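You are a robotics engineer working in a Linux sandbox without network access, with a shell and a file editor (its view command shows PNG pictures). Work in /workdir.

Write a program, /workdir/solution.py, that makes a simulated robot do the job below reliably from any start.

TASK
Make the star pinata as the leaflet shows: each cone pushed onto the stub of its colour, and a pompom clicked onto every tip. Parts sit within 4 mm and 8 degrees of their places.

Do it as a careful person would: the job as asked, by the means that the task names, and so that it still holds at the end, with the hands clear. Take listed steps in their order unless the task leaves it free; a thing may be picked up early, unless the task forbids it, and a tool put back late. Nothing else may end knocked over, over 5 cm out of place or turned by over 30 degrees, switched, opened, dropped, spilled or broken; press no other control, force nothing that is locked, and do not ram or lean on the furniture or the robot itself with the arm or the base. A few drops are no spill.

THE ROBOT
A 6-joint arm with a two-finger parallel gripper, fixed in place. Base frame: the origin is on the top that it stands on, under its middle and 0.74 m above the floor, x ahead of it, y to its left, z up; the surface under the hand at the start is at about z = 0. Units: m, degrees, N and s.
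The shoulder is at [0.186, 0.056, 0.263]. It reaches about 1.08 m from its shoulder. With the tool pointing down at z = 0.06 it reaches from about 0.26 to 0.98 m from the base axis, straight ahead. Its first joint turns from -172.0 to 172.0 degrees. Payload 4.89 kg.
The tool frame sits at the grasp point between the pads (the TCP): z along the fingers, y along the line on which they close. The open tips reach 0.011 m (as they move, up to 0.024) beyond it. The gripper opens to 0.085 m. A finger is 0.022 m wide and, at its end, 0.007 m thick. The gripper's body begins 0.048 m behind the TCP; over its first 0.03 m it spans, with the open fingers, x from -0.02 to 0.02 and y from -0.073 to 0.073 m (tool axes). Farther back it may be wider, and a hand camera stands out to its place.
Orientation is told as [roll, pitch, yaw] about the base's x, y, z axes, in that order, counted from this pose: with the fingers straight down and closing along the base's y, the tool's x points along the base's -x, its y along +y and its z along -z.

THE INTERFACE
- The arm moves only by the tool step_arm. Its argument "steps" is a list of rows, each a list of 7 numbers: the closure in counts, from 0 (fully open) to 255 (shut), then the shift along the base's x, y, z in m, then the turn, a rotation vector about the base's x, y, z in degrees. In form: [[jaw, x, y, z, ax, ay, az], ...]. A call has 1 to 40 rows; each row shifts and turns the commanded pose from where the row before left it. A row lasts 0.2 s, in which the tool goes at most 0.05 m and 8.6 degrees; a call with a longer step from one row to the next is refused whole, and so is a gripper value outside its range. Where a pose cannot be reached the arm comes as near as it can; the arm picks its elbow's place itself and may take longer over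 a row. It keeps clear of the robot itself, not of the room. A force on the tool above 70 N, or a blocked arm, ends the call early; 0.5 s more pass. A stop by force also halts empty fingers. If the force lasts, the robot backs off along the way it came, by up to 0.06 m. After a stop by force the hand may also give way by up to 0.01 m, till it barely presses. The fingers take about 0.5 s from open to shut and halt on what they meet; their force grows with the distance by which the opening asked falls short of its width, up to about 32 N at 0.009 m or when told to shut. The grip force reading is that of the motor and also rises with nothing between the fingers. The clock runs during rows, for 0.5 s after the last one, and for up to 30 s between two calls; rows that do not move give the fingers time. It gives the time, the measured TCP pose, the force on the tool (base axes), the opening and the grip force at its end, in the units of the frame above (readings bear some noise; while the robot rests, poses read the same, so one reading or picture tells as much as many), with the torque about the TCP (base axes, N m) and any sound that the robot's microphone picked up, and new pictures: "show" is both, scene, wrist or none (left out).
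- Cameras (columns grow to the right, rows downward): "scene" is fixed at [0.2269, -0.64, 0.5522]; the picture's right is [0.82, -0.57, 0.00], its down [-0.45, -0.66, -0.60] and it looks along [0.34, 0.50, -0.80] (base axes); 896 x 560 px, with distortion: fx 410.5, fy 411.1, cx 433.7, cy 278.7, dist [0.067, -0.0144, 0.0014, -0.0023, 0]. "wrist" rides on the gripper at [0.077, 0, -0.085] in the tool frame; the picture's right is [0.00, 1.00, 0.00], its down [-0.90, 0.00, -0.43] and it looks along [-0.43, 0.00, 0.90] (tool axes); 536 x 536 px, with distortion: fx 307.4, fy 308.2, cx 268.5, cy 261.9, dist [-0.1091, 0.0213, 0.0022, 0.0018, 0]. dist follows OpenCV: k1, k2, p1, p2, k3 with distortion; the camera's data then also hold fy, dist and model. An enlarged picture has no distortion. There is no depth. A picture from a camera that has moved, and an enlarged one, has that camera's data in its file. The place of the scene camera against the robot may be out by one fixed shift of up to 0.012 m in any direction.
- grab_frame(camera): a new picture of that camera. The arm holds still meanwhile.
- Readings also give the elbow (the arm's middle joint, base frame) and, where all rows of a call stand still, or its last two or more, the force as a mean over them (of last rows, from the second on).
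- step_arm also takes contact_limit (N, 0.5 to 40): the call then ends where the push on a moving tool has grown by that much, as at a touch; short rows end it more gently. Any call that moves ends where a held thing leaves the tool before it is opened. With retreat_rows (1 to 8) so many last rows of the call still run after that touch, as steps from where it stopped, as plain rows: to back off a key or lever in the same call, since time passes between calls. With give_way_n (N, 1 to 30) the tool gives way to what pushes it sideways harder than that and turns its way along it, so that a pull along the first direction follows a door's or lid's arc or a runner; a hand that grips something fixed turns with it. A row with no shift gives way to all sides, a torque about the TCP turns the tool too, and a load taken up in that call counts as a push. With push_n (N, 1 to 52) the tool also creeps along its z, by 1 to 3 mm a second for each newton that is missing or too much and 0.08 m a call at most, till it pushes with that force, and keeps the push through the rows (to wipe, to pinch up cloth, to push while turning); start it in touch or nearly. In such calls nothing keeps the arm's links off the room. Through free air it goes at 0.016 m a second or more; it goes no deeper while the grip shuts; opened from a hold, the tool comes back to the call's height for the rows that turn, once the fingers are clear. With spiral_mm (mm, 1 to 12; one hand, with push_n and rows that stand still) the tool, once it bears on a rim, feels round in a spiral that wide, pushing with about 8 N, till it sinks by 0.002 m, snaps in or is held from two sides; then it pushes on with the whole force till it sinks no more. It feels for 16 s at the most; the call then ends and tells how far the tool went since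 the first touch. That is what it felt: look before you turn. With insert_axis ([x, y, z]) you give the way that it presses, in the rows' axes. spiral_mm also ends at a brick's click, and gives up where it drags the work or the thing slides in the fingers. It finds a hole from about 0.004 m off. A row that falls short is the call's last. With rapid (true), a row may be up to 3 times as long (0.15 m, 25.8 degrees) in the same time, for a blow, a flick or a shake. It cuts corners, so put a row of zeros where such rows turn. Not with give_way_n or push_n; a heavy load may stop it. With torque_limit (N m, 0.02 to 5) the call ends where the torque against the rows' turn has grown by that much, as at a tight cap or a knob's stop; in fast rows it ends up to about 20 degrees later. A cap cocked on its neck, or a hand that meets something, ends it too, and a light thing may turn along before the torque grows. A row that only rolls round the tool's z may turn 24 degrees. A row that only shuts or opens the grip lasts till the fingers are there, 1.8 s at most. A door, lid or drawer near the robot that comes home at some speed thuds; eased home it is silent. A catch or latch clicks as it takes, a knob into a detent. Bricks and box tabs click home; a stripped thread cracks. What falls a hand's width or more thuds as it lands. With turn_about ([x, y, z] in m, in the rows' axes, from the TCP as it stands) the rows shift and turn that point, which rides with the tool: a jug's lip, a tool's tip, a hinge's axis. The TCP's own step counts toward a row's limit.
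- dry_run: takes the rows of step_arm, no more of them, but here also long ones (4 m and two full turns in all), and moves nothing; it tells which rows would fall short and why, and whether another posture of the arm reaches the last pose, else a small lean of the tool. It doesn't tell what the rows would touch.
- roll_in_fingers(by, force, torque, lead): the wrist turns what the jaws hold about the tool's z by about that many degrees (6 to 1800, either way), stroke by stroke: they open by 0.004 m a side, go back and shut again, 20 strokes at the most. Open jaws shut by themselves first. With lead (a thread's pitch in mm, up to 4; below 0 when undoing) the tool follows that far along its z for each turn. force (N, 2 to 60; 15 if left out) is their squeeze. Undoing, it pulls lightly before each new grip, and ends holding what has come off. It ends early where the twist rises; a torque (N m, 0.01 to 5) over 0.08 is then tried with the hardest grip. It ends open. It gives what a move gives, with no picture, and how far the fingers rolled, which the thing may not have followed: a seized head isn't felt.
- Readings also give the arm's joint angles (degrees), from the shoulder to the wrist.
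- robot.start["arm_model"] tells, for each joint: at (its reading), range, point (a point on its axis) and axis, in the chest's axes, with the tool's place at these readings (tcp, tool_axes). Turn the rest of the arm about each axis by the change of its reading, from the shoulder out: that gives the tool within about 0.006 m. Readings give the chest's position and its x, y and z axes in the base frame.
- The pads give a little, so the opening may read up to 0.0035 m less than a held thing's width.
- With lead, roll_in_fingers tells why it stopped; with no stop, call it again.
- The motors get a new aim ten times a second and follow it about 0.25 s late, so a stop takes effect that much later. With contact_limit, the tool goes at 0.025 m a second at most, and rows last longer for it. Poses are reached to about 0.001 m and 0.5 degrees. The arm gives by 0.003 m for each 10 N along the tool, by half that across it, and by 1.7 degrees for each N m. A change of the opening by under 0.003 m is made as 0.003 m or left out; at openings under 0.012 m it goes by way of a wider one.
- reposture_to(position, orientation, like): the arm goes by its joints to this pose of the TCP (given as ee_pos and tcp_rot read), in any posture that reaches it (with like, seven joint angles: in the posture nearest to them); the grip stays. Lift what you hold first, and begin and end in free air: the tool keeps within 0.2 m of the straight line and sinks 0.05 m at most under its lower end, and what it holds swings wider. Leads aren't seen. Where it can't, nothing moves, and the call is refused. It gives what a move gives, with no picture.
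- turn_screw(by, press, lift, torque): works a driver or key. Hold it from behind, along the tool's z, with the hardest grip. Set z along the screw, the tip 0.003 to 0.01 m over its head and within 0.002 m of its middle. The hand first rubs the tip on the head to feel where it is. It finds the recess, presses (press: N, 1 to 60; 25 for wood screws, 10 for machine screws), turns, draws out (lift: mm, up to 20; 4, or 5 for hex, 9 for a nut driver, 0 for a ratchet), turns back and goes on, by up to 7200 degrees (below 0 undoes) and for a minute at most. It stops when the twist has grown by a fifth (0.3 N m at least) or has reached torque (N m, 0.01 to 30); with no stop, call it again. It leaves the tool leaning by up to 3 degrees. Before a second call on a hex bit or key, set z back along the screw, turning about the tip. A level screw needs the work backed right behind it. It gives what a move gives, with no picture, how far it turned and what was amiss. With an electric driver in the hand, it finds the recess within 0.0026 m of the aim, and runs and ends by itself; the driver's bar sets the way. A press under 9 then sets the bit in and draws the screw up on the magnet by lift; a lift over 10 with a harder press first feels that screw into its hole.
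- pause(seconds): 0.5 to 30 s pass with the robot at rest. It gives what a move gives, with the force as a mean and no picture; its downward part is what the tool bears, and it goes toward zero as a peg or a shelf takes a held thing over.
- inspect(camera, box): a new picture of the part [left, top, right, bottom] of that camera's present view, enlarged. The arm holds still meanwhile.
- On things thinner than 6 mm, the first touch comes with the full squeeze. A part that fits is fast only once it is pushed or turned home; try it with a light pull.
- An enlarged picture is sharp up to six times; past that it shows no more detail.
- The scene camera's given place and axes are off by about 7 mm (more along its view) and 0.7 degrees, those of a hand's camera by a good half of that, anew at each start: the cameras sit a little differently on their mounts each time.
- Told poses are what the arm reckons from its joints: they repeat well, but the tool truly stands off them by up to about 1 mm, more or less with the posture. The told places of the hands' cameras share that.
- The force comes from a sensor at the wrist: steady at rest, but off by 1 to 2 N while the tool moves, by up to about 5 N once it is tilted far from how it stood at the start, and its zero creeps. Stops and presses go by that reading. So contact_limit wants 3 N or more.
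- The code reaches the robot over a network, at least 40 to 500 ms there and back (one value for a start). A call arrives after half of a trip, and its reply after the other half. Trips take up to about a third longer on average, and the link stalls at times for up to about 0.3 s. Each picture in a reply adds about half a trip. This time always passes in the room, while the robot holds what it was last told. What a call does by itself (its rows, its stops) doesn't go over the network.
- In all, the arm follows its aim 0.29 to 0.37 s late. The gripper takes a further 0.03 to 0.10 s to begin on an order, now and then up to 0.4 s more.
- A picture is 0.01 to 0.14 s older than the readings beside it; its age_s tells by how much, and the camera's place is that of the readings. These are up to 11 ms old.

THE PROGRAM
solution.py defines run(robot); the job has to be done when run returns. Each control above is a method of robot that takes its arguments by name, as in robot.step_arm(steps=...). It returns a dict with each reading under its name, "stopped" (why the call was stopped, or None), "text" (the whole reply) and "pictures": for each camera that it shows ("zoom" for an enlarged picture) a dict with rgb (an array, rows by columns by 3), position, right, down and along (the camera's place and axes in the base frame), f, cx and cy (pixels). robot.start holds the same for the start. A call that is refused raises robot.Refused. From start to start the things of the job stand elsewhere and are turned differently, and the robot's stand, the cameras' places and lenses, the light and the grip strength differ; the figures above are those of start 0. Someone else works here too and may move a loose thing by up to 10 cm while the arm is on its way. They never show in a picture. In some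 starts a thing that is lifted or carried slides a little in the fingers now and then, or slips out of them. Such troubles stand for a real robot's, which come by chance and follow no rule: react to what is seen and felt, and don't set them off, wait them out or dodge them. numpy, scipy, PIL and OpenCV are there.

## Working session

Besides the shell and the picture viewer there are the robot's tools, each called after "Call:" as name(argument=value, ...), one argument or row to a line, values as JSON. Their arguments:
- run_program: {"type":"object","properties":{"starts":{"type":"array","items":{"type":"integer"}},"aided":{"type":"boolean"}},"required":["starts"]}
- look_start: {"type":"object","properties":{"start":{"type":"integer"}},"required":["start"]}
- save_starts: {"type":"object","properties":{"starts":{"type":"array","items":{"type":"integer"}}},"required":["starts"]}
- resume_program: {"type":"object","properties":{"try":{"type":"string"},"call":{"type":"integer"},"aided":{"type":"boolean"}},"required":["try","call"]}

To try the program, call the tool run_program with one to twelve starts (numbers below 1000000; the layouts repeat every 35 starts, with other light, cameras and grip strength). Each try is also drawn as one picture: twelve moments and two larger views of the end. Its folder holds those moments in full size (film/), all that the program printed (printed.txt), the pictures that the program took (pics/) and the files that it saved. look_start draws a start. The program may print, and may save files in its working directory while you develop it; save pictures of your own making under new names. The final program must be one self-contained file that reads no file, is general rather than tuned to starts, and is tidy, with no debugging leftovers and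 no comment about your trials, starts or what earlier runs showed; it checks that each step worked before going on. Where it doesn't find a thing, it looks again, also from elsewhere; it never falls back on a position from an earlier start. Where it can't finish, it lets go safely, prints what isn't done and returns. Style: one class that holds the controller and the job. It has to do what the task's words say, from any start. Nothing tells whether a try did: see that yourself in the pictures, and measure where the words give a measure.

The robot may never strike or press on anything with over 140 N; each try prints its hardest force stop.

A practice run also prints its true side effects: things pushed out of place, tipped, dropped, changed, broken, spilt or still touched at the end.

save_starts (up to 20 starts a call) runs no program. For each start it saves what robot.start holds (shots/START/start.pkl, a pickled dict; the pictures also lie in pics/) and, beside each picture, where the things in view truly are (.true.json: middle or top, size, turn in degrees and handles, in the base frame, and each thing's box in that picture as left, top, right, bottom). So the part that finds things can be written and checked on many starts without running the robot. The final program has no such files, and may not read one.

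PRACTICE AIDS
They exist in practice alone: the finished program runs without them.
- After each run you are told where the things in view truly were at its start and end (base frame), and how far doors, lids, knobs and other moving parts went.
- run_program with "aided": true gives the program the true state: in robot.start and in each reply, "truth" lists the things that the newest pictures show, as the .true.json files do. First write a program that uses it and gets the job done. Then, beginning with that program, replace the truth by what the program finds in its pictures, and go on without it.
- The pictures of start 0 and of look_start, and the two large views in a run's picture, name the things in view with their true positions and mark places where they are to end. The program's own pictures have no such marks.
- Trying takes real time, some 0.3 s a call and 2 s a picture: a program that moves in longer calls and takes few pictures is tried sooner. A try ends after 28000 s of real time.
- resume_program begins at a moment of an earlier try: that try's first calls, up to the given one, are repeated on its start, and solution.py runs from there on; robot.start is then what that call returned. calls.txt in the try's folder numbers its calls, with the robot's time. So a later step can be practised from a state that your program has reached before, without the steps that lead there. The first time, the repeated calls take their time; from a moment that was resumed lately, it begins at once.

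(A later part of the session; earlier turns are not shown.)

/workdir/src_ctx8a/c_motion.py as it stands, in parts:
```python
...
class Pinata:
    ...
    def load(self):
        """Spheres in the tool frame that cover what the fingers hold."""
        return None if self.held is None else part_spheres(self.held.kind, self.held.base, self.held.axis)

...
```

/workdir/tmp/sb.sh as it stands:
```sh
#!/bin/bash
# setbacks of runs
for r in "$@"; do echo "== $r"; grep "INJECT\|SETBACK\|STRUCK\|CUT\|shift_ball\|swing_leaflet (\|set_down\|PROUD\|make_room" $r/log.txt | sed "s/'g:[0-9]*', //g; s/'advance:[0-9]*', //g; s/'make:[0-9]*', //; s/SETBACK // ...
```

```bash
cd /workdir && cat src/f_job.py
```

```text
    # ------------------------------------------------------------------ handling

    def held_piece(self):
        tcp, axes = self.tcp, self.axes
        return piece(self.held.kind, self.held.colour, tcp + axes @ self.held.base,
                     frame_along(axes @ self.held.axis, SLANT))

    def look_again(self, part):
        """A loose part as a fresh picture from above shows it."""
        if part.range > 0.5 or part.time < self.reading["time"] - 15:
            self.look_down_on(part.base, 0.36)
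            self.take_stock(self.picture())
        for other in self.loose:
            if (other.kind, other.colour) == (part.kind, part.colour) and np.linalg.norm(other.spot - part.spot) < 0.03:
                return other
        self.lost = part.base
        raise Setback(f"the {part.kind} is not where it was")

    def pick(self, part, held, stub=None):
        """Takes a loose part off the table, for a stub or only to move it."""
        grip, (length, radius, _) = GRIPS[part.kind], RESTING[part.kind]
        tcp, axes = self.best_way(self.ways_to_pick(held, part, self.obstacles(part)))
        self.opening = grip.open
        self.travel(tcp - 0.06 * axes[:, 2], axes)
        view = self.picture(part.base + 0.4 * length * part.axis, max(0.6 * length, radius) + 0.015)
        seen, share = examine(view, part, self.surroundings())
        self.loose = [other for other in self.loose if other is not part]
        if share < 0.45 or np.linalg.norm(seen.spot - part.spot) > 0.012:
            self.lost = part.base
            raise Setback(f"the {part.kind} is not where it was")
        if part.kind == "pompom" and seen.posture == "lying" and not stub:
            seen, self.opening = stood_up(seen), grip.open + 0.006
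        self.loose.append(Record(**{**vars(part), **vars(seen)}))
        if angle_between(seen.axis, part.axis) > 12:
            self.loose[-1].range = 0.0
            raise Setback(f"the {part.kind} lies otherwise than it seemed to")
        twist = turn("z", seen.bearing - part.bearing)
        tcp, axes = seen.base + twist @ (tcp - part.base), twist @ axes
        self.glide(tcp - 0.06 * axes[:, 2], axes)
        try:
            self.settle(tcp, axes)
            self.set_fingers(grip.shut)
            if not self.fingers_hold(part.kind):
                raise Setback(f"the fingers have missed the {part.kind}")
        except Setback:
            self.let_go(grip.open)
            raise
        self.loose.pop()
        self.held = Record(kind=part.kind, colour=part.colour, lean=held.lean, stub=stub, tries=0,
                           axis=unit(self.axes.T @ seen.axis * (1, 0, 1)),
                           base=self.axes.T @ (seen.base - self.tcp) * (1, 0, 1))
        self.glide(self.aim[0] + 0.02 * UP)

    def let_go(self, opening):
        """Opens the fingers and draws them back."""
        self.held = None
        self.set_fingers(opening)
        self.glide(self.aim[0] - 0.04 * self.aim[1][:, 2], pace=0.008)

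    def measure_held(self):
        """Sees how the part lies in the fingers."""
        held, (length, radius, _) = self.held, RESTING[self.held.kind]
        solid = self.held_piece()
        view = self.picture(solid.origin + 0.5 * length * solid.axes[:, 2], max(0.35 * length, radius) + 0.008)
        view.blind = view.hand
        if held.kind == "pompom":
            solid, clearness = centre_pompom(view, solid, 0.005)
            seen = clearness > 0.13
        else:
            solid, share = fit_piece([view], solid, solid.origin + min(0.014, length / 2) * solid.axes[:, 2], [],
                                     (0.003, 0.0005, 6.0 if held.kind == "cone" else 0.3), (0.005, 0.0025, 0.0012))
            seen = share > 0.4
        if not seen:
            held.tries = HELD_TRIES
            raise Setback(f"the {held.kind} does not lie in the fingers as it should")
        held.base, held.axis = self.axes.T @ (solid.origin - self.tcp), self.axes.T @ solid.axes[:, 2]

    def free_spots(self, near, room):
        """Points of the table that have room round them, the nearest to a point first."""
        spots = near * (1, 1, 0) + np.pad(np.mgrid[-0.3:0.31:0.02, -0.3:0.31:0.02].reshape(2, -1).T, ((0, 0), (0, 1)))
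        spots = spots[(self.inland(spots) > room - 0.008) & (leaflet_distance(self.leaflet, spots) > room)]
        return spots[np.argsort(np.linalg.norm(spots - near * (1, 1, 0), axis=1))]

    def set_down(self, suits=lambda part: True):
        """Stands the held part on a near spot that suits, clear of the star and easy to pick from."""
        held, obstacles, spots = self.held, self.obstacles(), self.free_spots(self.tcp, 0.04)[::2]
        star = kit_spheres(self.ball, WHOLE, self.loose)
        gaps = (np.linalg.norm(spots[:, None, :2] - star[:, :2], axis=-1) - star[:, 3]).min(1)
        strain = np.maximum(np.abs(np.linalg.norm((spots - SHOULDER)[:, :2], axis=1) - 0.57) - 0.2, 0)
        costs = np.linalg.norm(spots - self.tcp, axis=1) + 2 * strain - 3 * np.minimum(gaps, 0.09)
        upright = abs(held.lean) < STEEPEST_LEAN
        poses, room = ([("upright", 0)], ROOMY) if upright else ([("lying", b) for b in range(0, 360, 60)], 0.008)
        for part in (resting(held.kind, held.colour, spot, *pose)
                     for spot in spots[gaps > 0.04][np.argsort(costs[gaps > 0.04])] for pose in poses):
            ways = self.ways_to_pick(held, part, obstacles)
            if (ways.gaps.max() > 0.008 and suits(part) and most_room(
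                    self.ways_to_pick(grip, part, star) for grip in grips_for(held.kind)[:3]) >= room):
                break
        else:
            raise Setback(f"there is no spot to set the {held.kind} down")
        tcp, axes = self.best_way(ways)
        self.travel(tcp + 0.03 * UP, axes)
        self.glide(tcp - 0.001 * UP, axes, pace=0.002, contact_limit=4.0)
        self.let_go(GRIPS[held.kind].open)
        part.score, part.range, part.time = 0.0, 1.0, 0.0
        self.loose.append(part)

    def sight_poses(self, tcp, axes, seat):
        """Two places near the pose of fitting from which the camera sees a seat from either side."""
        out, side, bearing = (grid.reshape(-1, 1) for grid in np.meshgrid(
            (0.02, 0.04, 0.06, 0.09), (0.04, 0.06, 0.08, 0.1), np.arange(0, 360, 20)))
        places = tcp + out * seat.axis + side * direction(bearing[:, 0]) @ level_frame(seat.axis).T
        spheres = np.vstack([hand_spheres(self.reading["gripper_width"]), self.load()])
        fine = np.all([in_sight((seat.end - depth * seat.axis - places) @ axes, seat.radius, spheres)
                       for depth in (0.0, 0.015)], 0)
        q = joint_angles(places, np.broadcast_to(axes, (len(places), 3, 3)))
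        fine[fine] = self.clearance(q[fine], self.opening, self.obstacles(), self.load()) > 0.008
        places = places[fine]
        lines = places + axes @ CAMERA_PLACE - seat.end
        slant = np.degrees(np.arccos(unit(lines) @ seat.axis))
        single = np.minimum(slant, 28) - 100 * np.linalg.norm(lines, axis=1)
        apart = np.degrees(np.arccos(np.clip(unit(lines) @ unit(lines).T, -1, 1)))
        if not len(places) or apart.max() < 15:
            raise Setback("the camera cannot get a view")
        pair = np.argmax(np.where(apart >= 15, np.minimum(apart, 50) + single + single[:, None], -np.inf))
        return sorted(places[list(divmod(pair, len(places)))], key=lambda place: np.linalg.norm(place - self.tcp))

    def measure_seat(self, stub, tcp, axes):
        """The end and the axis of the stub or pin that the held part goes onto, seen with the hand turned as it
        will be then, so that the camera's errors are the same for both."""
        seat, views = seat_of(self.ball, self.held.kind, stub), []
        for place in self.sight_poses(tcp, axes, seat):
            self.travel(place, axes)
            views.append(self.picture(seat.end - 0.01 * seat.axis, 0.036))
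        others = [solid for solid in ball_pieces(self.ball, self.fitted) if solid.colour != stub]
        solid, share = fit_piece(views, seat.piece, seat.end, plain(others),
                                 (0.004, 0.003, 3.0 if self.held.kind == "pompom" else 0.7), (0.007, 0.004, 0.002, 0.001))
        seat.axis = solid.axes[:, 2]
        seat.end, expected = solid.origin + seat.length * seat.axis, seat.end
        if share < 0.5 or np.linalg.norm(seat.end - expected) > 0.012:
            raise Setback("the ball is not where it was")
        return seat

    def slide(self, seat, line, goal, zero, limit, patience):
        """Slides the held part to a depth on its seat, along a line through a point, and gives way where it rubs.

        Where the force passes the limit (N) it eases off, as often as its patience lasts, and from then on it
        twists the part to and fro. Returns how deep the part is, and whether it was felt to stop there."""
        base, axes = self.tcp + self.axes @ self.held.base, self.aim[1]
        depth, push, twist, drag = (seat.end - base) @ seat.axis, 0.0, 0.0, []
        onward = -seat.axis * np.sign(goal - depth)
        while (seat.end - goal * seat.axis - base) @ onward > 0 and patience > 0 and "snap" not in self.sounds:
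            stride = -0.0004 if push > limit else 0.001 if depth < 0.004 or push > 1 else 0.0018
            twist = -twist or 3.0 * (push > limit and self.held.kind != "pompom")
            turned = Rotation.from_rotvec(twist * seat.axis, degrees=True).as_matrix() @ axes
            shift = 0.6 * across(line - base, seat.axis) + stride * onward + (self.aim[1] - turned) @ self.held.base
            if not self.send([np.append(shift, turn_between(self.aim[1], turned))] + 3 * [np.zeros(6)]):
                break
            base, force = self.tcp + self.axes @ self.held.base, np.array(self.reading["wrist_force"]) - zero
            depth, push, rub = (seat.end - base) @ seat.axis, -force @ onward, across(force, seat.axis)
            line = line + unit(rub) * np.clip(0.0004 * (np.linalg.norm(rub) - 0.5), 0.0, 0.0007)
            if push > limit:
                patience = 0 if goal > depth > seat.depth - 0.002 else patience - 1
            if self.held.kind == "pompom" and -0.0015 < depth < min(goal, 0.006):
                drag.append(push)  # on its pin a pompom runs free; beside it, it shoves the ball along
                patience = 0 if len(drag) >= 5 and np.mean(drag) > 1.1 else patience
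        return depth, patience == 0 or "snap" in self.sounds

    def push_on(self, seat, axes, limit):
        """Pushes the held part home, or draws it off again. Returns whether it stays on its seat."""
        pompom, least, offsets = self.held.kind == "pompom", seat.depth - 0.004, [np.zeros(3)]
        if pompom:
            offsets += list(0.0013 * direction(np.arange(3) * 120 + 60 * self.held.tries) @ level_frame(seat.axis).T)
        for offset in offsets:
            self.settle(seat.end + offset + 0.003 * seat.axis - axes @ self.held.base, axes)
            zero = self.rest()
            depth, stopped = self.slide(seat, seat.end + offset, seat.depth + 0.005, zero, limit, 2 if pompom else 7)
            if stopped and depth > least:
                return True
            if self.slide(seat, self.tcp + self.axes @ self.held.base, -0.003, zero, limit, 7)[1]:
                return True
            if not stopped or depth > seat.depth - 0.005:
                break
            least = max(least, depth + 0.006)
        return False

    def fit(self):
        """Puts the held part on the ball. One that leaves the fingers at its seat is on until a picture says no."""
        held, stub = self.held, self.held.stub
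        held.tries += 1
        self.measure_held()
        tcp, axes = self.best_way(self.ways_to_fit(held, stub, self.ball, self.obstacles(stub)))
        seat = self.measure_seat(stub, tcp, axes)
        self.measure_held()
        if angle_between(axes @ held.axis, seat.axis) > 5:
            raise Setback(f"the {held.kind} has turned in the fingers")
        before = seat.end + 0.025 * seat.axis - axes @ held.base
        self.travel(before, axes)
        self.sounds, stays = "", False
        try:
            stays = self.push_on(seat, axes, 4.0 if stub == "pink" else 2.2)
        finally:
            if stays or not self.held:
                self.fitted.add((held.kind, stub))
                self.clicked |= {stub} if "snap" in self.sounds else set()
                self.let_go(GRIPS[held.kind].open)
        if not stays:
            self.glide(before, axes)
            raise Setback(f"the {held.kind} does not go on")

    def press(self, stub, force):
        """Presses on a pompom with the shut fingers until it clicks or holds a force (N)."""
        axis = star_part(self.ball, "pompom", stub).axis
        tcp, axes = self.best_way(self.ways_to_click(stub, self.ball, self.obstacles(stub)), TIGHT / 2)
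        self.opening, self.sounds = 0.0, ""
        self.travel(tcp + 0.03 * axis, axes)
        self.settle(tcp + 0.012 * axis, axes)
        zero = self.rest()
        for _ in range(32 if stub == "pink" else 14):
            self.glide(self.aim[0] - 0.001 * axis)
            if (self.rest() - zero) @ axis > force or "snap" in self.sounds:
                break
        self.glide(tcp + 0.03 * axis, axes)

    def tap(self, stub):
        """Gives a side pompom a short blow along its pin."""
        axis = star_part(self.ball, "pompom", stub).axis
        tcp, axes = self.best_way(self.ways_to_click(stub, self.ball, self.obstacles(stub)), TIGHT / 2)
        self.opening, self.sounds, start = 0.0, "", tcp + (TAP_SWING - self.overshoot) * axis
        self.travel(start, axes)
        self.settle(start, axes)
        self.send([np.append(way * TAP_STROKE * axis, np.zeros(3)) for way in (-1, 1, 0)], rapid=True)

    def click(self, stub):
        """Clicks home a pompom that sits on its pin."""
        if stub == "pink":
            self.press(stub, 46.0)
        else:
            self.tap(stub)
        if "snap" not in self.sounds:
            self.overshoot = min(self.overshoot + 0.003, 0.022)
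            raise Setback("the pompom has not clicked")
        self.clicked.add(stub)

    def shift_ball(self, goal, ways):
        """Takes the ball to a goal: just off the table by its top stub if that is bare, else by pushing a side cone."""
        ball, gripped = self.ball, self.top_is_bare()
        tcp, axes = self.best_way(ways, TIGHT / 2)
        self.opening = opening = GRIPS["ball"].open if gripped else ASTRIDE_OPENING
        self.travel(tcp - 0.06 * axes[:, 2], axes)
        seen, share = refit_ball([self.picture(tcp, 0.07)], ball, self.fitted, [], (0.006, 0.003))
        if share < 0.4 or np.linalg.norm(seen.centre - ball.centre) > 0.006:
            raise Setback("the ball is not where it was")
        poses = [carried(tcp + gripped * 0.005 * UP, axes, ball, place) for place in places_between(ball, goal)]
        try:
            self.settle(tcp, axes)
            if gripped:
                self.set_fingers(GRIPS["ball"].shut)
            if not ((self.fingers_hold("ball") or not gripped) and self.glide(*poses[0], pace=0.002)
                    and self.send(self.rows_through(poses, 0.006, 6.0 if gripped else 2.0))):
                raise Setback("the ball did not come along")
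            self.glide(*carried(tcp, axes, ball, goal), pace=0.0015)
            self.ball = goal
        finally:
            self.let_go(opening)

    def move_ball(self, goals, room_at, least):
        """Takes the ball to the best of some goals, or first a part out of its way. Returns whether it did either."""
        def in_the_way(part):
            return self.barring(goal, [part]) or (self.room_to_pick(part, kit_spheres(goal, self.fitted, []))
                                                  < TIGHT <= self.room_to_pick(part, self.obstacles(part)))

        goal, ways = self.best_place(goals, room_at, least) or (None, None)
        part = goal and next(filter(in_the_way, self.loose), None)
        if part:
            return self.relocate(part, lambda moved: not in_the_way(moved))
        if goal:
            self.shift_ball(goal, ways)
        return bool(goal)

    def make_room(self):
        """Moves or turns the ball if the hand lacks room round it. Returns whether anything was moved.

        As long as the top stub is bare, the ball goes to a place that serves for all the rest, if there is one."""
        room = self.room_ahead(self.ball) if self.top_is_bare() else ROOMY
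        if room < 1.5 * TIGHT and self.move_ball(self.other_spots(), self.room_ahead, max(room + 0.003, TIGHT)):
            return True
        return self.room_now(self.ball) < TIGHT and self.move_ball(self.other_bearings(), self.room_now, TIGHT + 0.002)

    def relocate(self, part, suits=lambda part: True):
        """Takes a loose part to a better spot, if the hand can get at it. Returns whether it did."""
        if self.room_to_pick(part, self.obstacles(part)) < TIGHT:
            return False
        part = self.look_again(part)
        self.pick(part, max(grips_for(part.kind),
                            key=lambda held: most_room([self.ways_to_pick(held, part, self.obstacles(part))])))
        self.set_down(suits)
        return True

    def free(self, part):
        """Takes a part to a better spot, or else moves what bars the way to it. Returns whether anything was moved."""
        def room_beside(ball, _=None):
            return self.room_to_pick(part, kit_spheres(ball, self.fitted, []))

        if part.kind == "pompom":
            vars(part).update(vars(stood_up(part)))
        twist = room_beside(None) < 1.5 * TIGHT and self.swing_for(part)
        if twist:
            self.swing_leaflet(self.leaflet, twist)
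            return True
        if self.relocate(part):
            return True
        gaps = np.minimum(self.pick_gaps(part, []), ROOMY)
        if gaps.max() >= TIGHT:
            others = [other for other in self.loose if other is not part]
            bars = np.array([self.pick_gaps(part, [other]) < gaps for other in others]).reshape(-1, len(gaps))
            way = np.argmin(np.where(gaps >= TIGHT, bars.sum(0) - 100 * gaps, np.inf))
            return any(self.relocate(other, lambda moved: self.pick_gaps(part, [moved])[way] > gaps[way])
                       for other, barred in zip(others, bars) if barred[way])
        goals = self.other_spots() if self.top_is_bare() else self.other_bearings()
        return room_beside(None) > TIGHT and self.move_ball(goals, room_beside, TIGHT + 0.002)

    def clear_way(self, step):
        """Sees to it that each loose part can be picked when it is due. Returns whether anything was moved."""
        awkward = [part for part in self.loose if 1.5 * TIGHT > self.room_to_pick(
            part, kit_spheres(self.ball, WHOLE if part.kind == "pompom" else ARMS | self.fitted, []))]
        due = [part for entry in step for part in self.parts_for(*entry)]
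        if all(self.room_to_pick(part, self.obstacles(part)) < TIGHT for part in due):
            awkward += due
        return any(self.free(part) for part in awkward)

    # ------------------------------------------------------------------ the job

    def check_star(self, view):
        """Strikes off the parts that a picture of the ball shows not to be on it."""
        pieces = {entry: part_piece(star_part(self.ball, *entry)) for entry in self.fitted}
        covered = {("rosette", "pink"), ("cone", "pink")} if ("cone", "pink") in self.fitted else set()
        for (kind, stub), solid in pieces.items():
            nearer = [other for other in pieces.values() if distance_to(view, other) < distance_to(view, solid)]
            hidden = sum((silhouette(view, other) for other in nearer), view.blind.astype(np.uint8)) > 0
            body = (silhouette(view, solid) > 0)
            shown = body & ~hidden
            if ((kind, stub) not in covered and shown.sum() > 0.3 * body.sum() > 0
                    and view.masks[solid.colour][shown].mean() < GONE_BELOW[kind]):
                self.fitted.discard((kind, stub))
                self.clicked -= {stub} if kind == "pompom" else set()

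    def stands_proud(self, view, stub):
        """Whether a picture from above shows that a side cone with its pompom has crept out on its stub."""
        pompom, cone = (part_piece(star_part(self.ball, kind, stub)) for kind in ("pompom", "cone"))
        seen, share = fit_piece([view], pompom, pompom.origin, plain([cone]), (0.003, 0.006, 0.1),
                                (0.008, 0.004, 0.002, 0.0015))
        shift, ray = seen.origin - pompom.origin, pompom.origin - view.eye
        return share > 0.5 and (shift - ray * shift[2] / ray[2]) @ pompom.axes[:, 2] > 0.0035

    def fetch(self, step):
        """Picks up a part of a step and fits it, or sets it down where it can be gripped the way its stub needs."""
        self.look_again(self.choose(step)[1])
        stub, part, held = self.choose(step)
        self.pick(part, held, stub)
        if self.ways_to_fit(self.held, stub, self.ball, self.obstacles(stub)).gaps.max() >= TIGHT:
            self.fit()
            return
        grips = [grip for grip in grips_for(part.kind)[:5]
                 if self.ways_to_fit(grip, stub, self.ball, self.obstacles(stub)).gaps.max() > TIGHT]
        self.set_down(lambda moved: not grips or moved.posture == "lying"
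                      or most_room(self.ways_to_pick(grip, moved, self.obstacles()) for grip in grips) > 0.008)

    def advance(self):
        """Does the next thing that is to be done. Returns whether there was any."""
        if not self.leaflet:
            self.find_room()
        if not self.calibrated:
            self.calibrate()
        if self.held and self.held.tries >= HELD_TRIES:
            self.set_down()
        view = self.look_at_ball()
        self.check_star(view)
        if not self.steps_left():
            proud = [stub for stub in STUB_BEARING if self.stands_proud(view, stub) and stub not in self.pressed]
            if proud:
                self.pressed.add(proud[0])
                self.press(proud[0], 2.2)
            return bool(proud)
        step = self.steps_left()[0]
        if self.held:
            self.fit() if (self.held.kind, self.held.stub) in step else self.set_down()
        elif step[0] in self.fitted:
            self.make_room() or self.click(step[0][1])
        else:
            if self.missing() or self.setbacks > 2:
                self.survey(lambda views: not self.missing(), 0.42, self.lost)
            self.clear_way(step) or self.make_room() or self.fetch(step)
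        return True

    def put_away(self):
        """Leaves what the fingers hold on the table."""
        try:
            self.set_down()
        except Setback:
            self.glide(self.tcp + max(0.0, 0.35 - self.tcp[2]) * UP)
            spots = self.free_spots(np.append(np.mean(self.ground, 0), 0.0), 0.06)
            spot = spots[np.argmax(np.linalg.norm(spots - self.ball.centre, axis=1) > 0.25)]
            self.glide(spot + self.tcp[2] * UP)
            self.glide(spot, pace=0.004, contact_limit=4.0)
            self.let_go(FULL_OPENING)

    def make(self):
        """Works through the leaflet, trying again after setbacks as long as there is progress."""
        most, rounds, reason = 0, 0, "it took too many tries"
        while self.setbacks < 12 and rounds < 25:
            try:
                if not self.advance():
                    return
            except Setback as setback:
                self.setbacks, reason = self.setbacks + 1, setback
            rounds += 1
            if len(self.fitted) + len(self.clicked) > most:
                most, rounds, self.setbacks = len(self.fitted) + len(self.clicked), 0, 0
        with suppress(Setback):
            if self.held:
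                self.put_away()
        print(f"Not finished, as {reason}. Not done:",
              ", ".join(f"{kind} on {stub}" for step in STEPS for kind, stub in step
                        if (kind, stub) not in self.fitted or (kind == "pompom" and stub not in self.clicked)))


def run(robot):
    Pinata(robot).make()
```

```bash
cd /workdir && cat tmp/drop.py; cat src/z_debug.py; ls runs | tail -8; ls runs/046_start17 | head -30; ls runs/046_start17 | wc -l
```

```text
# ---- practice only: lets a few carried parts fall, to exercise the recovery
DROPS={'cone':2,'pompom':2,'rosette':1}; DRNG=np.random.default_rng(int(time.time()))
_ga=Proxy.__getattr__
def ga(p,k):
    f=_ga(p,k)
    if k!='step_arm': return f
    def g(steps,**a):
        s=ME[0]
        if s.held and len(steps)>=8 and DROPS[s.held.kind] and DRNG.random()<0.13:
            DROPS[s.held.kind]-=1; n=int(DRNG.integers(2,len(steps)-2)); j=steps[0][0]
            r=f(steps=steps[:n]+[[j-35,*steps[n][1:]],[j-35,0,0,0,0,0,0],[j-35,0,0,0,0,0,0],[j,0,0,0,0,0,0]],**a); log('INJECTED DROP',s.held.kind,s.held.colour,r['ee_pos'],r.get('heard'))
            r['stopped']='the held thing left the tool'; return r
        return f(steps=steps,**a)
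    return g
Proxy.__getattr__=ga


# ---- development layer
import pickle, time, traceback
np.set_printoptions(suppress=True,precision=4,linewidth=170)
LOG=open('log.txt','w'); ME=[None]; COUNT=[0]
def log(*a):
    print('[%.0f]'%ME[0].reading['time'],*a,file=LOG,flush=True)
def mm(v): return (np.asarray(v)*1000).round(1).tolist()
def draw(v,pieces):
    im=v.rgb[:,:,::-1].copy(); im[v.blind]=im[v.blind]//2+30
    for s in pieces: cv2.drawContours(im,cv2.findContours(silhouette(v,s),cv2.RETR_LIST,cv2.CHAIN_APPROX_NONE)[0],-1,(255,255,0),1)
    return im
def snap(tag,v,pieces): cv2.imwrite('v%03d_%s.jpg'%(v.n,tag),draw(v,pieces),[1,80])
_picture=Pinata.picture
def picture(s,*a,**k):
    v=_picture(s,*a,**k); COUNT[0]+=1; v.n=COUNT[0]
    d={k:x for k,x in vars(v).items() if k not in('masks','hue','tone','hand')}; d['blind']=np.packbits(v.blind); d['rgb']=cv2.imencode('.jpg',v.rgb,[1,97,cv2.IMWRITE_JPEG_SAMPLING_FACTOR,cv2.IMWRITE_JPEG_SAMPLING_FACTOR_444])[1]; d['truth']=s.robot.truth
    d['state']=dict(ball=s.ball and vars(s.ball),leaflet=s.leaflet and vars(s.leaflet),fitted=set(s.fitted),held=s.held and vars(s.held),mount=s.mount,loose=[vars(p) for p in s.loose],width=s.reading['gripper_width'])
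    pickle.dump(d,open('v%03d.pkl'%v.n,'wb')); return v
Pinata.picture=picture
_send=Pinata.send
def send(s,rows,**o):
    ok=_send(s,rows,**o)
    if not ok: log('CUT',s.joints,s.reading['stopped'],[l for l in s.reading['text'].split('\n') if not l.startswith(('ee_','tcp_','wrist_t','joint','elbow','chest','time'))][:6])
    TR.append((s.tcp,np.array(s.reading['wrist_force'])))
    if s.reading.get('heard'): log('heard',s.reading['heard'])
    return ok
Pinata.send=send
_setback=Setback.__init__
def setback(e,*a): _setback(e,*a); log('SETBACK',*a,[f.name+':%d'%f.lineno for f in traceback.extract_stack()[-5:-1]])
Setback.__init__=setback
_init=Pinata.__init__
class Proxy:
    def __init__(p,r): p.r=r; p.n=0; p.truth=None; p.start=r.start; p.Refused=r.Refused
    def __getattr__(p,k):
        def f(**a):
            r=getattr(p.r,k)(**a); p.n+=1; p.truth=r.get('truth'); return r
        return f
def init(s,robot):
    import os
    res=robot.start['time']>0 and pickle.load(open('/workdir/tmp/resume.pkl','rb'))
    if res: robot.start['pictures']={'wrist':res['lens']}; robot.start={**res['reading'],**robot.start}
    _init(s,Proxy(robot)); ME[0]=s
    if res: s.robot.n=res.pop('n'); COUNT[0]=res.pop('count'); res.pop('reading'); res.pop('aim',0); vars(s).update(res)
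_advance=Pinata.advance
def advance(s):
    d={k:v for k,v in vars(s).items() if k!='robot'}; d['n']=s.robot.n; d['count']=COUNT[0]; d['reading']={k:v for k,v in s.reading.items() if k!='pictures'}
    pickle.dump(d,open('s%04d.pkl'%s.robot.n,'wb')); log('---- call',s.robot.n,'fitted',len(s.fitted),'clicked',len(s.clicked)); return _advance(s)
Pinata.advance=advance
Pinata.__init__=init
def wrap(name,before=None,after=None):
    f=getattr(Pinata,name)
    def g(s,*a,**k):
        if before: log(name,before(s,*a,**k))
        r=f(s,*a,**k)
        if after: log(name,'->',after(s,r,*a,**k))
        return r
    setattr(Pinata,name,g)
_fit_piece=fit_piece
def fit_piece(views,solid,pivot,others,spread,reaches):
    r,share=_fit_piece(views,solid,pivot,others,spread,reaches); l=solid.axes.T@(pivot-solid.origin)
    log('  fit_piece',solid.colour,[v.n for v in views],'shift',mm(r.origin+r.axes@l-pivot),'tilt %.1f share %.2f'%(angle_between(r.axes[:,2],solid.axes[:,2]),share))
    for v in views: snap('piece',v,[r])
    return r,share
_centre=centre_pompom
def centre_pompom(v,solid,reach):
    r,c=_centre(v,solid,reach); log('  rings',v.n,mm((r.origin-solid.origin)@frame_along(r.axes[:,2],v.tool[1][:,1])[:,:2]),'%.2f'%c); snap('piece',v,[r]); return r,c
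_examine=examine
def examine(view,part,others):
    global centre_pompom
    c=centre_pompom; centre_pompom=_centre; r,share=_examine(view,part,others); centre_pompom=c
    log('  refit',view.n,mm(r.spot-part.spot),'share %.2f'%share,r.posture,round(r.bearing)); snap('part',view,[part_piece(r)])
    return r,share
_find_leaflet=find_leaflet
def find_leaflet(views,ball,others):
    r=_find_leaflet(views,ball,others)
    if r:
        A=turn('z',r.bearing); e=np.linspace(r.foot+A@(.21,.1485,0),r.foot+A@(-.21,.1485,0),99)
        log('  leaflet',[v.n for v in views],mm(r.foot[:2]),'%.1f share %.2f score %.0f d %.3f'%(r.bearing,r.share,r.score,np.linalg.norm((e-SHOULDER)[:,:2],axis=1).min()))
        for v in views: snap('leaf',v,leaflet_pieces(r))
    return r
wrap('find_room',after=lambda s,r:('leaflet',s.leaflet.foot[:2].round(3),round(s.leaflet.bearing),len(s.loose),s.missing()))
wrap('swing_leaflet',before=lambda s,l,t:(mm(l.foot[:2]),round(l.bearing,1),s.swung,t),after=lambda s,r,l,t:mm(s.tcp))
wrap('calibrate',after=lambda s,r:(mm(s.mount[:3]),s.mount[3:].round(2)))
wrap('look_at_ball',after=lambda s,r:(r.n,mm(s.ball.centre[:2]),round(float(s.ball.bearing)%360,1),snap('ball',r,ball_pieces(s.ball,s.fitted)) or len(s.loose)))
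wrap('pick',before=lambda s,p,h,*a:(p.kind,p.colour,p.posture,mm(p.spot),h.lean,a),after=lambda s,r,p,h,*a:(s.reading['gripper_width'],s.reading['grip_force']))
wrap('fit',before=lambda s:(s.held.kind,s.held.stub)); wrap('set_down',after=lambda s,r,*a:mm(s.loose[-1].spot)); wrap('survey',before=lambda s,e,*a:(s.missing()[:3],a),after=lambda s,r,*a:(len(r),s.missing()[:3]))
wrap('click',before=lambda s,stub:(stub,s.overshoot)); wrap('press',before=lambda s,*a:a,after=lambda s,r,*a:s.sounds)
wrap('shift_ball',before=lambda s,g,w:(s.top_is_bare(),mm(s.ball.centre[:2]),round(s.ball.bearing%360),'to',mm(g.centre[:2]),round(g.bearing%360),mm(w.gaps.max())))
_make_room=Pinata.make_room
def make_room(s):
    t=time.process_time()
    try: return _make_room(s)
    finally:
        if time.process_time()-t>3: log('  make_room cpu %.0f'%(time.process_time()-t))
Pinata.make_room=make_room
_proud=Pinata.stands_proud
def stands_proud(s,v,stub):
    r=_proud(s,v,stub); r and log('PROUD',stub); return r
Pinata.stands_proud=stands_proud
_rest=Pinata.rest; TR=[]
def rest(s): F=_rest(s); TR[:]=[(s.tcp,F)]; return F
Pinata.rest=rest
_slide=Pinata.slide
def slide(s,seat,line,goal,zero,limit,pat):
    TR.clear(); p0=s.tcp; d=st=None
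    try: d,st=_slide(s,seat,line,goal,zero,limit,pat); return d,st
    finally:
        A=level_frame(seat.axis); log('  slide%s %s/%.1f'%('' if goal>0 else '-off',d and round(d*1e3,1),seat.depth*1e3),st,'end(h,v)',mm((s.tcp-p0)@A[:,:2]),' '.join('%.0f(%.1f,%.1f):%.1f(%.1f,%.1f)'%(*(1e3*(p-p0)@A*(1,1,-1))[[2,0,1]],*((F-zero)@A)[[2,0,1]]) for p,F in TR if np.linalg.norm(F-zero)>1.0))
Pinata.slide=slide
_check=Pinata.check_star
def check_star(s,v):
    f=set(s.fitted); _check(s,v)
    if f!=s.fitted: log('STRUCK OFF',f-s.fitted)
Pinata.check_star=check_star
_run=run
def run(robot):
    t=time.process_time(); open('t0.txt','w').write(str(time.time()))
    try: _run(robot)
    finally:
        s=ME[0]; L=open('log.txt').read(); print('fitted',len(s.fitted),'clicked',len(s.clicked),'setbacks',L.count('SETBACK'),'pics',COUNT[0],'cpu %.0f'%(time.process_time()-t))
043_start33
044_start33
045_start33
046_start16
046_start17
046_start46
046_start5
046_start9
calls.txt
film
film.png
log.txt
pics
printed.txt
s0000.pkl
s0095.pkl
s0110.pkl
s0135.pkl
s0156.pkl
s0179.pkl
s0201.pkl
s0221.pkl
s0244.pkl
s0298.pkl
s0357.pkl
s0410.pkl
s0461.pkl
s0517.pkl
s0573.pkl
s0633.pkl
s0684.pkl
s0706.pkl
s0757.pkl
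s0794.pkl
s0842.pkl
s0851.pkl
s0874.pkl
s0916.pkl
448
```

```bash
cd /workdir && cat tmp/sh2.py tmp/fake.py; for s in 17 5 9 46 16; do echo == $s; tmp/sb.sh runs/046_start$s | uniq -f1 -c | cut -c1-150 | head -30; done
```

```text
import sys,glob; exec(open('/workdir/tmp/dev.py').read())
cols,size=int(sys.argv[1]),int(sys.argv[2]); ims=[]
for a in sys.argv[3:]:
    if '_' in a: run=a.replace('_','_start'); continue
    raw=a.endswith('r'); n=a.rstrip('r')
    f=[] if raw else glob.glob(f'/workdir/runs/{run}/v{int(n):03d}_*.jpg'); ims.append(cv2.imread(f[0]) if f else cv2.imdecode(pickle.load(open(f'/workdir/runs/{run}/v{int(n):03d}.pkl','rb'))['rgb'],1)[:,:,::-1].copy()); cv2.putText(ims[-1],run[9:]+':'+n,(5,25),0,.8,(0,255,255),2)
sheet(ims,cols,size,'/workdir/tmp/a.png')
exec(open('tmp/dev.py').read())
exec(''.join(open(f'src/{n}.py').read() for n in('a_head','b_vision','c_motion','d_plan','e_look','f_job')))
def fake(st,LF):
    s=Pinata(Record(start=pickle.load(open(f'shots/{st}/start.pkl','rb')))); t=L[st][0]; s.ball=ball_at([*t['centre'][:2],t['yaw']]); s.leaflet=LF and Record(**LF[st])
    s.loose=[resting(q['name'].split()[1],{'gold':'yellow'}.get(q['name'].split()[0],q['name'].split()[0]),q['centre'],'upright') for q in L[st][1:]]; return s
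== 17
      1 == runs/046_start17
      1 [12] swing_leaflet ([389.0, 248.7], np.float64(45.0), 0.0, np.float64(1.4))
      1 [141] CUT [-69.8  32.7 146.4 146.7  46.9  47.1] stopped in row 16: the force on the tool changed by as much as was asked; the commanded pose n
      1 [144] set_down -> [428.0, -97.6]
      1 [150] shift_ball (True, [412.6, 104.3], 56, 'to', [512.6, 44.3], 46, 17.8)
      1 [198]   make_room cpu 83
      1 [229] INJECTED DROP cone purple [0.6281, 0.0417, 0.1805] None
      1 [232] the cone has slipped from the fingers ['travel:1070', 'send:1941', 'send:929', 'note:922']
      1 [265] set_down -> [675.6, -122.2]
      1 [301] set_down -> [637.8, -54.8]
      1 [327] INJECTED DROP cone red [0.6583, 0.065, 0.0898] None
      1 [331] the cone has slipped from the fingers ['travel:1070', 'send:1941', 'send:929', 'note:922']
      1 [362] set_down -> [628.3, 285.6]
      1 [400] set_down -> [524.3, 300.7]
      1 [1034] INJECTED DROP pompom white [0.7742, 0.0074, 0.2274] thud
      1 [1037] the pompom has slipped from the fingers ['travel:1070', 'send:1941', 'send:929', 'note:922']
      1 [1247] INJECTED DROP pompom white [0.7172, 0.0503, 0.1673] thud
      1 [1250] the pompom has slipped from the fingers ['travel:1070', 'send:1941', 'send:929', 'note:922']
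      1 [1486] the pompom has not clicked ['click:1730']
     12 [1600] the pompom lies otherwise than it seemed to ['fetch:1848', 'pick:1524']
== 5
      1 == runs/046_start5
      1 [13] swing_leaflet ([435.0, -33.6], np.float64(357.4), 0.0, np.float64(2.8))
      1 [217] set_down -> [354.7, -207.1]
      1 [999] INJECTED DROP pompom white [0.5915, -0.1187, 0.0659] None
      1 [1002] the pompom has slipped from the fingers ['travel:1070', 'send:1941', 'send:929', 'note:922']
      1 [1374] INJECTED DROP pompom white [0.5074, -0.0635, 0.1683] thud
      1 [1379] the pompom has slipped from the fingers ['travel:1070', 'send:1941', 'send:929', 'note:922']
      6 [1445] no pompom can be reached ['fetch:1846', 'choose:1273']
      2 [1832] the pompom lies otherwise than it seemed to ['fetch:1848', 'pick:1524']
      1 [1897] set_down -> [416.3, -66.3]
      2 [1917] the pompom lies otherwise than it seemed to ['fetch:1848', 'pick:1524']
      1 [1987] CUT [ -40.1   20.   156.3  176.6   90.1 -100.4] stopped in row 16: the force on the tool changed by as much as was asked; the commanded
      1 [1990] set_down -> [356.4, -68.6]
      1 [2009] the pompom lies otherwise than it seemed to ['fetch:1848', 'pick:1524']
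== 9
      1 == runs/046_start9
      1 [15] swing_leaflet ([445.3, -69.3], np.float64(6.1), 0.0, np.float64(7.0))
      1 [286] INJECTED DROP cone red [0.4233, -0.2328, 0.1816] thud
      1 [290] the cone has slipped from the fingers ['travel:1070', 'send:1941', 'send:929', 'note:922']
      1 [332] set_down -> [343.4, -166.2]
      1 [364] INJECTED DROP pompom white [0.36, -0.3835, 0.0481] None
      1 [366] the pompom has slipped from the fingers ['glide:950', 'send:1941', 'send:929', 'note:922']
      1 [407] CUT [-71.1  34.4 123.9 164.   74.4 -70.2] stopped in row 16: the force on the tool changed by as much as was asked; the commanded pose n
      1 [410] set_down -> [396.6, -416.0]
      1 [441] INJECTED DROP cone purple [0.2816, -0.3088, 0.0616] None
      1 [445] the cone has slipped from the fingers ['travel:1070', 'send:1941', 'send:929', 'note:922']
      1 [1267] INJECTED DROP pompom white [0.3786, -0.2879, 0.2276] thud
      1 [1274] the pompom has slipped from the fingers ['travel:1070', 'send:1941', 'send:929', 'note:922']
      1 [1645] the pompom is not where it was ['fetch:1846', 'look_again:1505']
      1 [1761] the pompom has not clicked ['click:1730']
      1 [1900] the pompom lies otherwise than it seemed to ['fetch:1848', 'pick:1524']
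      2 [1916] the pompom is not where it was ['fetch:1846', 'look_again:1505']
      1 [2061] the pompom lies otherwise than it seemed to ['fetch:1848', 'pick:1524']
      1 [2095] the fingers have missed the pompom ['free:1799', 'relocate:1783', 'pick:1532']
      2 [2117] the pompom lies otherwise than it seemed to ['fetch:1848', 'pick:1524']
      1 [2181] the fingers have missed the pompom ['free:1799', 'relocate:1783', 'pick:1532']
      2 [2208] the pompom lies otherwise than it seemed to ['fetch:1848', 'pick:1524']
      1 [2282] set_down -> [364.1, -384.3]
      1 [2306] the pompom lies otherwise than it seemed to ['fetch:1848', 'pick:1524']
      1 [2354] set_down -> [362.3, -385.6]
      2 [2374] the pompom lies otherwise than it seemed to ['fetch:1848', 'pick:1524']
      1 [2455] set_down -> [347.3, -385.0]
      1 [2485] the pompom lies otherwise than it seemed to ['fetch:1848', 'pick:1524']
      1 [2515] the pompom is not where it was ['fetch:1848', 'pick:1518']
== 46
      1 == runs/046_start46
      1 [95] shift_ball (True, [327.4, -604.9], 313, 'to', [367.4, -544.9], 323, 17.8)
      1 [120]   make_room cpu 4
      1 [147] set_down -> [490.7, -724.6]
      1 [246] INJECTED DROP cone red [0.4265, -0.522, 0.228] thud
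      1 [254] the cone has slipped from the fingers ['travel:1070', 'send:1941', 'send:929', 'note:922']
      1 [352] INJECTED DROP cone red [0.4871, -0.4431, 0.0896] None
      1 [355] the cone has slipped from the fingers ['travel:1070', 'send:1941', 'send:929', 'note:922']
      1 [388] set_down -> [385.7, -227.8]
      1 [422] CUT [-90.6  23.5 138.6 134.3  75.1  25.6] stopped in row 16: the force on the tool changed by as much as was asked; the commanded pose n
      1 [425] set_down -> [263.9, -250.9]
      1 [537] the cone does not go on ['fetch:1850', 'fit:1697']
      1 [865] INJECTED DROP rosette yellow [0.2895, -0.7923, 0.1235] None
      1 [867] the rosette has slipped from the fingers ['travel:1070', 'send:1941', 'send:929', 'note:922']
      1 [1219] the pompom has not clicked ['click:1730']
      1 [1272] INJECTED DROP pompom white [0.202, -0.6726, 0.1493] thud
      1 [1276] the pompom has slipped from the fingers ['travel:1070', 'send:1941', 'send:929', 'note:922']
     10 [1330] the fingers have missed the pompom ['free:1799', 'relocate:1783', 'pick:1532']
      1 [1635] set_down -> [185.5, -735.9]
      1 [1661] the pompom lies otherwise than it seemed to ['fetch:1848', 'pick:1524']
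== 16
      1 == runs/046_start16
      1 [116] shift_ball (True, [414.5, -337.2], 149, 'to', [414.5, -337.2], 169, 17.8)
      1 [241] INJECTED DROP cone green [0.5843, -0.2723, 0.1265] None
      1 [246] the cone has slipped from the fingers ['travel:1070', 'send:1941', 'send:929', 'note:922']
      1 [348] INJECTED DROP cone green [0.584, -0.2273, 0.0616] None
      1 [351] the cone has slipped from the fingers ['travel:1070', 'send:1941', 'send:929', 'note:922']
      1 [392] set_down -> [716.5, -231.6]
     11 [400] no cone can be reached ['fetch:1846', 'choose:1273']
```

```bash
cd /workdir && grep -n "refit\|SETBACK\|pick (" runs/046_start17/log.txt | tail -42 | cut -c1-140; grep -v "^\s*$" runs/046_start17/printed.txt | tail -20 | cut -c1-250
```

```text
210:[1345]   refit 164 [0.5, 0.2] share 0.83 upright 0
223:[1417] pick ('pompom', 'white', 'upright', [674.8, -121.5], 42, ('orange',))
224:[1420]   refit 174 [0.6, -0.8] share 0.98 upright 0
234:[1486] SETBACK the pompom has not clicked ['advance:1966', 'advance:1877', 'g:1973', 'click:1730']
241:[1512] pick ('pompom', 'white', 'upright', [745.1, 200.5], 52, ('yellow',))
242:[1517]   refit 186 [-0.1, 0.9] share 0.91 upright 0
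255:[1596] pick ('pompom', 'white', 'upright', [827.0, 58.2], 60, ('blue',))
256:[1600]   refit 196 [-0.4, 3.8] share 0.91 lying 293
257:[1600] SETBACK the pompom lies otherwise than it seemed to ['advance:1881', 'fetch:1848', 'g:1973', 'pick:1524']
260:[1607] pick ('pompom', 'white', 'lying', [826.6, 62.1], 60, ('blue',))
261:[1614]   refit 199 [1.4, -3.4] share 0.74 lying 476
262:[1614] SETBACK the pompom lies otherwise than it seemed to ['advance:1881', 'fetch:1848', 'g:1973', 'pick:1524']
265:[1626] pick ('pompom', 'white', 'lying', [828.0, 58.7], 60, ('blue',))
266:[1634]   refit 203 [-1.6, 2.5] share 0.98 lying 652
267:[1634] SETBACK the pompom lies otherwise than it seemed to ['advance:1881', 'fetch:1848', 'g:1973', 'pick:1524']
272:[1648] pick ('pompom', 'white', 'lying', [826.4, 61.2], 60, ('blue',))
273:[1656]   refit 208 [1.8, -2.7] share 0.74 lying 835
274:[1656] SETBACK the pompom lies otherwise than it seemed to ['advance:1881', 'fetch:1848', 'g:1973', 'pick:1524']
279:[1671] pick ('pompom', 'white', 'lying', [828.2, 58.5], 60, ('blue',))
280:[1679]   refit 213 [-1.8, 2.9] share 0.98 lying 1012
281:[1679] SETBACK the pompom lies otherwise than it seemed to ['advance:1881', 'fetch:1848', 'g:1973', 'pick:1524']
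286:[1694] pick ('pompom', 'white', 'lying', [826.4, 61.4], 60, ('blue',))
287:[1701]   refit 218 [1.7, -3.2] share 0.75 lying 1196
288:[1701] SETBACK the pompom lies otherwise than it seemed to ['advance:1881', 'fetch:1848', 'g:1973', 'pick:1524']
293:[1716] pick ('pompom', 'white', 'lying', [828.1, 58.1], 60, ('blue',))
294:[1723]   refit 223 [-1.6, 3.3] share 0.98 lying 1372
295:[1723] SETBACK the pompom lies otherwise than it seemed to ['advance:1881', 'fetch:1848', 'g:1973', 'pick:1524']
300:[1742] pick ('pompom', 'white', 'lying', [826.5, 61.4], 60, ('blue',))
301:[1750]   refit 228 [1.6, -3.1] share 0.72 lying 1556
302:[1750] SETBACK the pompom lies otherwise than it seemed to ['advance:1881', 'fetch:1848', 'g:1973', 'pick:1524']
307:[1765] pick ('pompom', 'white', 'lying', [828.1, 58.3], 60, ('blue',))
308:[1771]   refit 233 [-1.5, 2.8] share 0.98 lying 1731
309:[1771] SETBACK the pompom lies otherwise than it seemed to ['advance:1881', 'fetch:1848', 'g:1973', 'pick:1524']
314:[1786] pick ('pompom', 'white', 'lying', [826.6, 61.2], 60, ('blue',))
315:[1793]   refit 238 [1.5, -2.7] share 0.77 lying 1916
316:[1793] SETBACK the pompom lies otherwise than it seemed to ['advance:1881', 'fetch:1848', 'g:1973', 'pick:1524']
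321:[1810] pick ('pompom', 'white', 'lying', [828.1, 58.5], 60, ('blue',))
322:[1816]   refit 243 [-1.4, 2.8] share 0.98 lying 2091
323:[1816] SETBACK the pompom lies otherwise than it seemed to ['advance:1881', 'fetch:1848', 'g:1973', 'pick:1524']
328:[1830] pick ('pompom', 'white', 'lying', [826.7, 61.3], 60, ('blue',))
329:[1839]   refit 248 [1.3, -2.8] share 0.74 lying 2276
330:[1839] SETBACK the pompom lies otherwise than it seemed to ['advance:1881', 'fetch:1848', 'g:1973', 'pick:1524']
Not finished, as the pompom lies otherwise than it seemed to. Not done: pompom on blue
fitted 14 clicked 6 setbacks 17 pics 248 cpu 165
```

```bash
cd /workdir && cat tmp/dev.py | head -40; python - <<'E'
import pickle,glob
for f in sorted(glob.glob('runs/046_start17/v*.pkl'))[-8:]:
    d=pickle.load(open(f,'rb'))
    t=d['truth']
    print(f, [ (x['name'],x.get('middle') or x.get('centre'),x.get('size'),x.get('turn')) if 0 else x for x in (t or []) if 'pom' in x['name'] and (x.get('middle') or x.get('centre'))[2]<0.05])
E
```

```text
import pickle,glob,sys,time,numpy as np,cv2
np.set_printoptions(suppress=True,precision=4,linewidth=170)
L=pickle.load(open('/workdir/tmp/layouts.pkl','rb'))
def proj(p,X):
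    A=np.c_[p['right'],p['down'],p['along']]; d=(np.array(X,float).reshape(-1,3)-p['position'])@A
    K=np.array([[p['f'],0,p['cx']],[0,p.get('fy',p['f']),p['cy']],[0,0,1]])
    u=cv2.projectPoints(d,np.zeros(3),np.zeros(3),K,np.array(p.get('dist',[0]*5),float))[0][:,0]
    u[(d[:,2]<0.01)|(np.abs(d[:,:2]).max(1)>1.2*d[:,2])]=-99; return u
def raw_view(p):
    rgb=p['rgb']; f=p['f']; c=np.array([p['cx'],p['cy']])
    if 'dist' in p:
        K=np.array([[p['f'],0,p['cx']],[0,p['fy'],p['cy']],[0,0,1]]); f=0.92*f; N=np.array([[f,0,c[0]],[0,f,c[1]],[0,0,1]])
        rgb=cv2.undistort(rgb,K,np.array(p['dist'],float),None,N)
    return Record(rgb=rgb,f=f,centre=c,eye=np.array(p['position']),axes=np.c_[p['right'],p['down'],p['along']])
def truth_pieces(T):
    out=[]
    for t in T:
        c=np.array(t['centre']); n=t['name'].split()
        if n[-1]=='ball':
            c[2]=BALL_HEIGHT; A=turn('z',t['yaw']); out+=[piece('sphere',None,c,A),piece('foot','foot',c,A),piece('top stub','pink stub',c,A)]+[piece('side stub',k+' stub',c,A@frame_along(direction(b,STUB_RISE))) for k,b in STUB_BEARING.items()]
        elif len(n)>1: out.append(piece(n[1],n[0],c*[1,1,0],np.eye(3)))
    return out
def tool_of(r): return np.array(r['ee_pos']),Rotation.from_euler('xyz',r['tcp_rot'],degrees=True).as_matrix()@TOOL_DOWN
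def balance(st): return TABLE_TINT*130
def full_view(p,r,bal=None,margin=None):
    v=raw_view(p); v.tool=tool_of(r); v.told=(v.eye,v.axes)
    v.blind=hidden_by_hand(v,r['gripper_width'],margin or (0.006 if 'dist' in p else 0.0015))|(v.rgb.max(-1)==0)*('dist' in p)
    sm=cv2.GaussianBlur(v.rgb.astype('f4'),(0,0),.7); v.table=table_colour(v.rgb,v.blind,TABLE_TINT*130 if bal is None else bal); v.masks,v.hue=colour_masks(sm,v.table); v.tone=np.sqrt(sm); return v
def draw(v,pieces,k=1):
    im=cv2.resize(v.rgb[:,:,::-1],None,fx=k,fy=k,interpolation=cv2.INTER_CUBIC); w=Record(**vars(v)); w.rgb=im; w.f=v.f*k; w.centre=(v.centre+.5)*k-.5
    for s in pieces: cv2.drawContours(im,cv2.findContours(silhouette(w,s),cv2.RETR_LIST,cv2.CHAIN_APPROX_NONE)[0],-1,(255,255,0),1)
    return im
def load_view(fn):
    d=pickle.load(open(fn,'rb')); st=d.pop('state'); v=Record(**d); v.rgb=cv2.imdecode(v.rgb,1); v.blind=np.unpackbits(v.blind)[:536*536].reshape(536,536)>0
    sm=cv2.GaussianBlur(v.rgb.astype('f4'),(0,0),.7); v.masks,v.hue=colour_masks(sm,v.table); v.tone=np.sqrt(sm)
    v.s=Record(**{k:(Record(**x) if isinstance(x,dict) else [Record(**p) for p in x] if isinstance(x,list) else x) for k,x in st.items()}); return v
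def sheet(ims,cols,size,fn='tmp/a.png'):
    ims=[cv2.resize(i,(size,size*i.shape[0]//i.shape[1]),interpolation=cv2.INTER_AREA) for i in ims]; ims+=[ims[0]*0]*(-len(ims)%cols)
    cv2.imwrite(fn,np.vstack([np.hstack(ims[k:k+cols]) for k in range(0,len(ims),cols)]))
runs/046_start17/v241.pkl [{'name': 'white pompom', 'centre': [0.828, 0.058, 0.012], 'size': [0.024, 0.024, 0.026], 'yaw': -158.0, 'tilt': 90, 'foot_top_z': [-0.002, 0.026]}]
runs/046_start17/v242.pkl [{'name': 'white pompom', 'centre': [0.828, 0.058, 0.012], 'size': [0.024, 0.024, 0.026], 'yaw': -158.0, 'tilt': 90, 'foot_top_z': [-0.002, 0.026]}]
runs/046_start17/v243.pkl [{'name': 'white pompom', 'centre': [0.828, 0.058, 0.012], 'size': [0.024, 0.024, 0.026], 'yaw': -158.0, 'tilt': 90, 'foot_top_z': [-0.002, 0.026]}]
runs/046_start17/v244.pkl [{'name': 'white pompom', 'centre': [0.828, 0.058, 0.012], 'size': [0.024, 0.024, 0.026], 'yaw': -158.0, 'tilt': 90, 'foot_top_z': [-0.002, 0.026]}]
runs/046_start17/v245.pkl [{'name': 'white pompom', 'centre': [0.828, 0.058, 0.012], 'size': [0.024, 0.024, 0.026], 'yaw': -158.0, 'tilt': 90, 'foot_top_z': [-0.002, 0.026]}]
runs/046_start17/v246.pkl [{'name': 'white pompom', 'centre': [0.828, 0.058, 0.012], 'size': [0.024, 0.024, 0.026], 'yaw': -158.0, 'tilt': 90, 'foot_top_z': [-0.002, 0.026]}]
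runs/046_start17/v247.pkl [{'name': 'white pompom', 'centre': [0.828, 0.058, 0.012], 'size': [0.024, 0.024, 0.026], 'yaw': -158.0, 'tilt': 90, 'foot_top_z': [-0.002, 0.026]}]
runs/046_start17/v248.pkl [{'name': 'white pompom', 'centre': [0.828, 0.058, 0.012], 'size': [0.024, 0.024, 0.026], 'yaw': -158.0, 'tilt': 90, 'foot_top_z': [-0.002, 0.026]}]
```

```bash
cd /workdir && python tmp/sh2.py 3 400 046_17 196r 199r 203r 196 199 203
```

```text
(no output)
```

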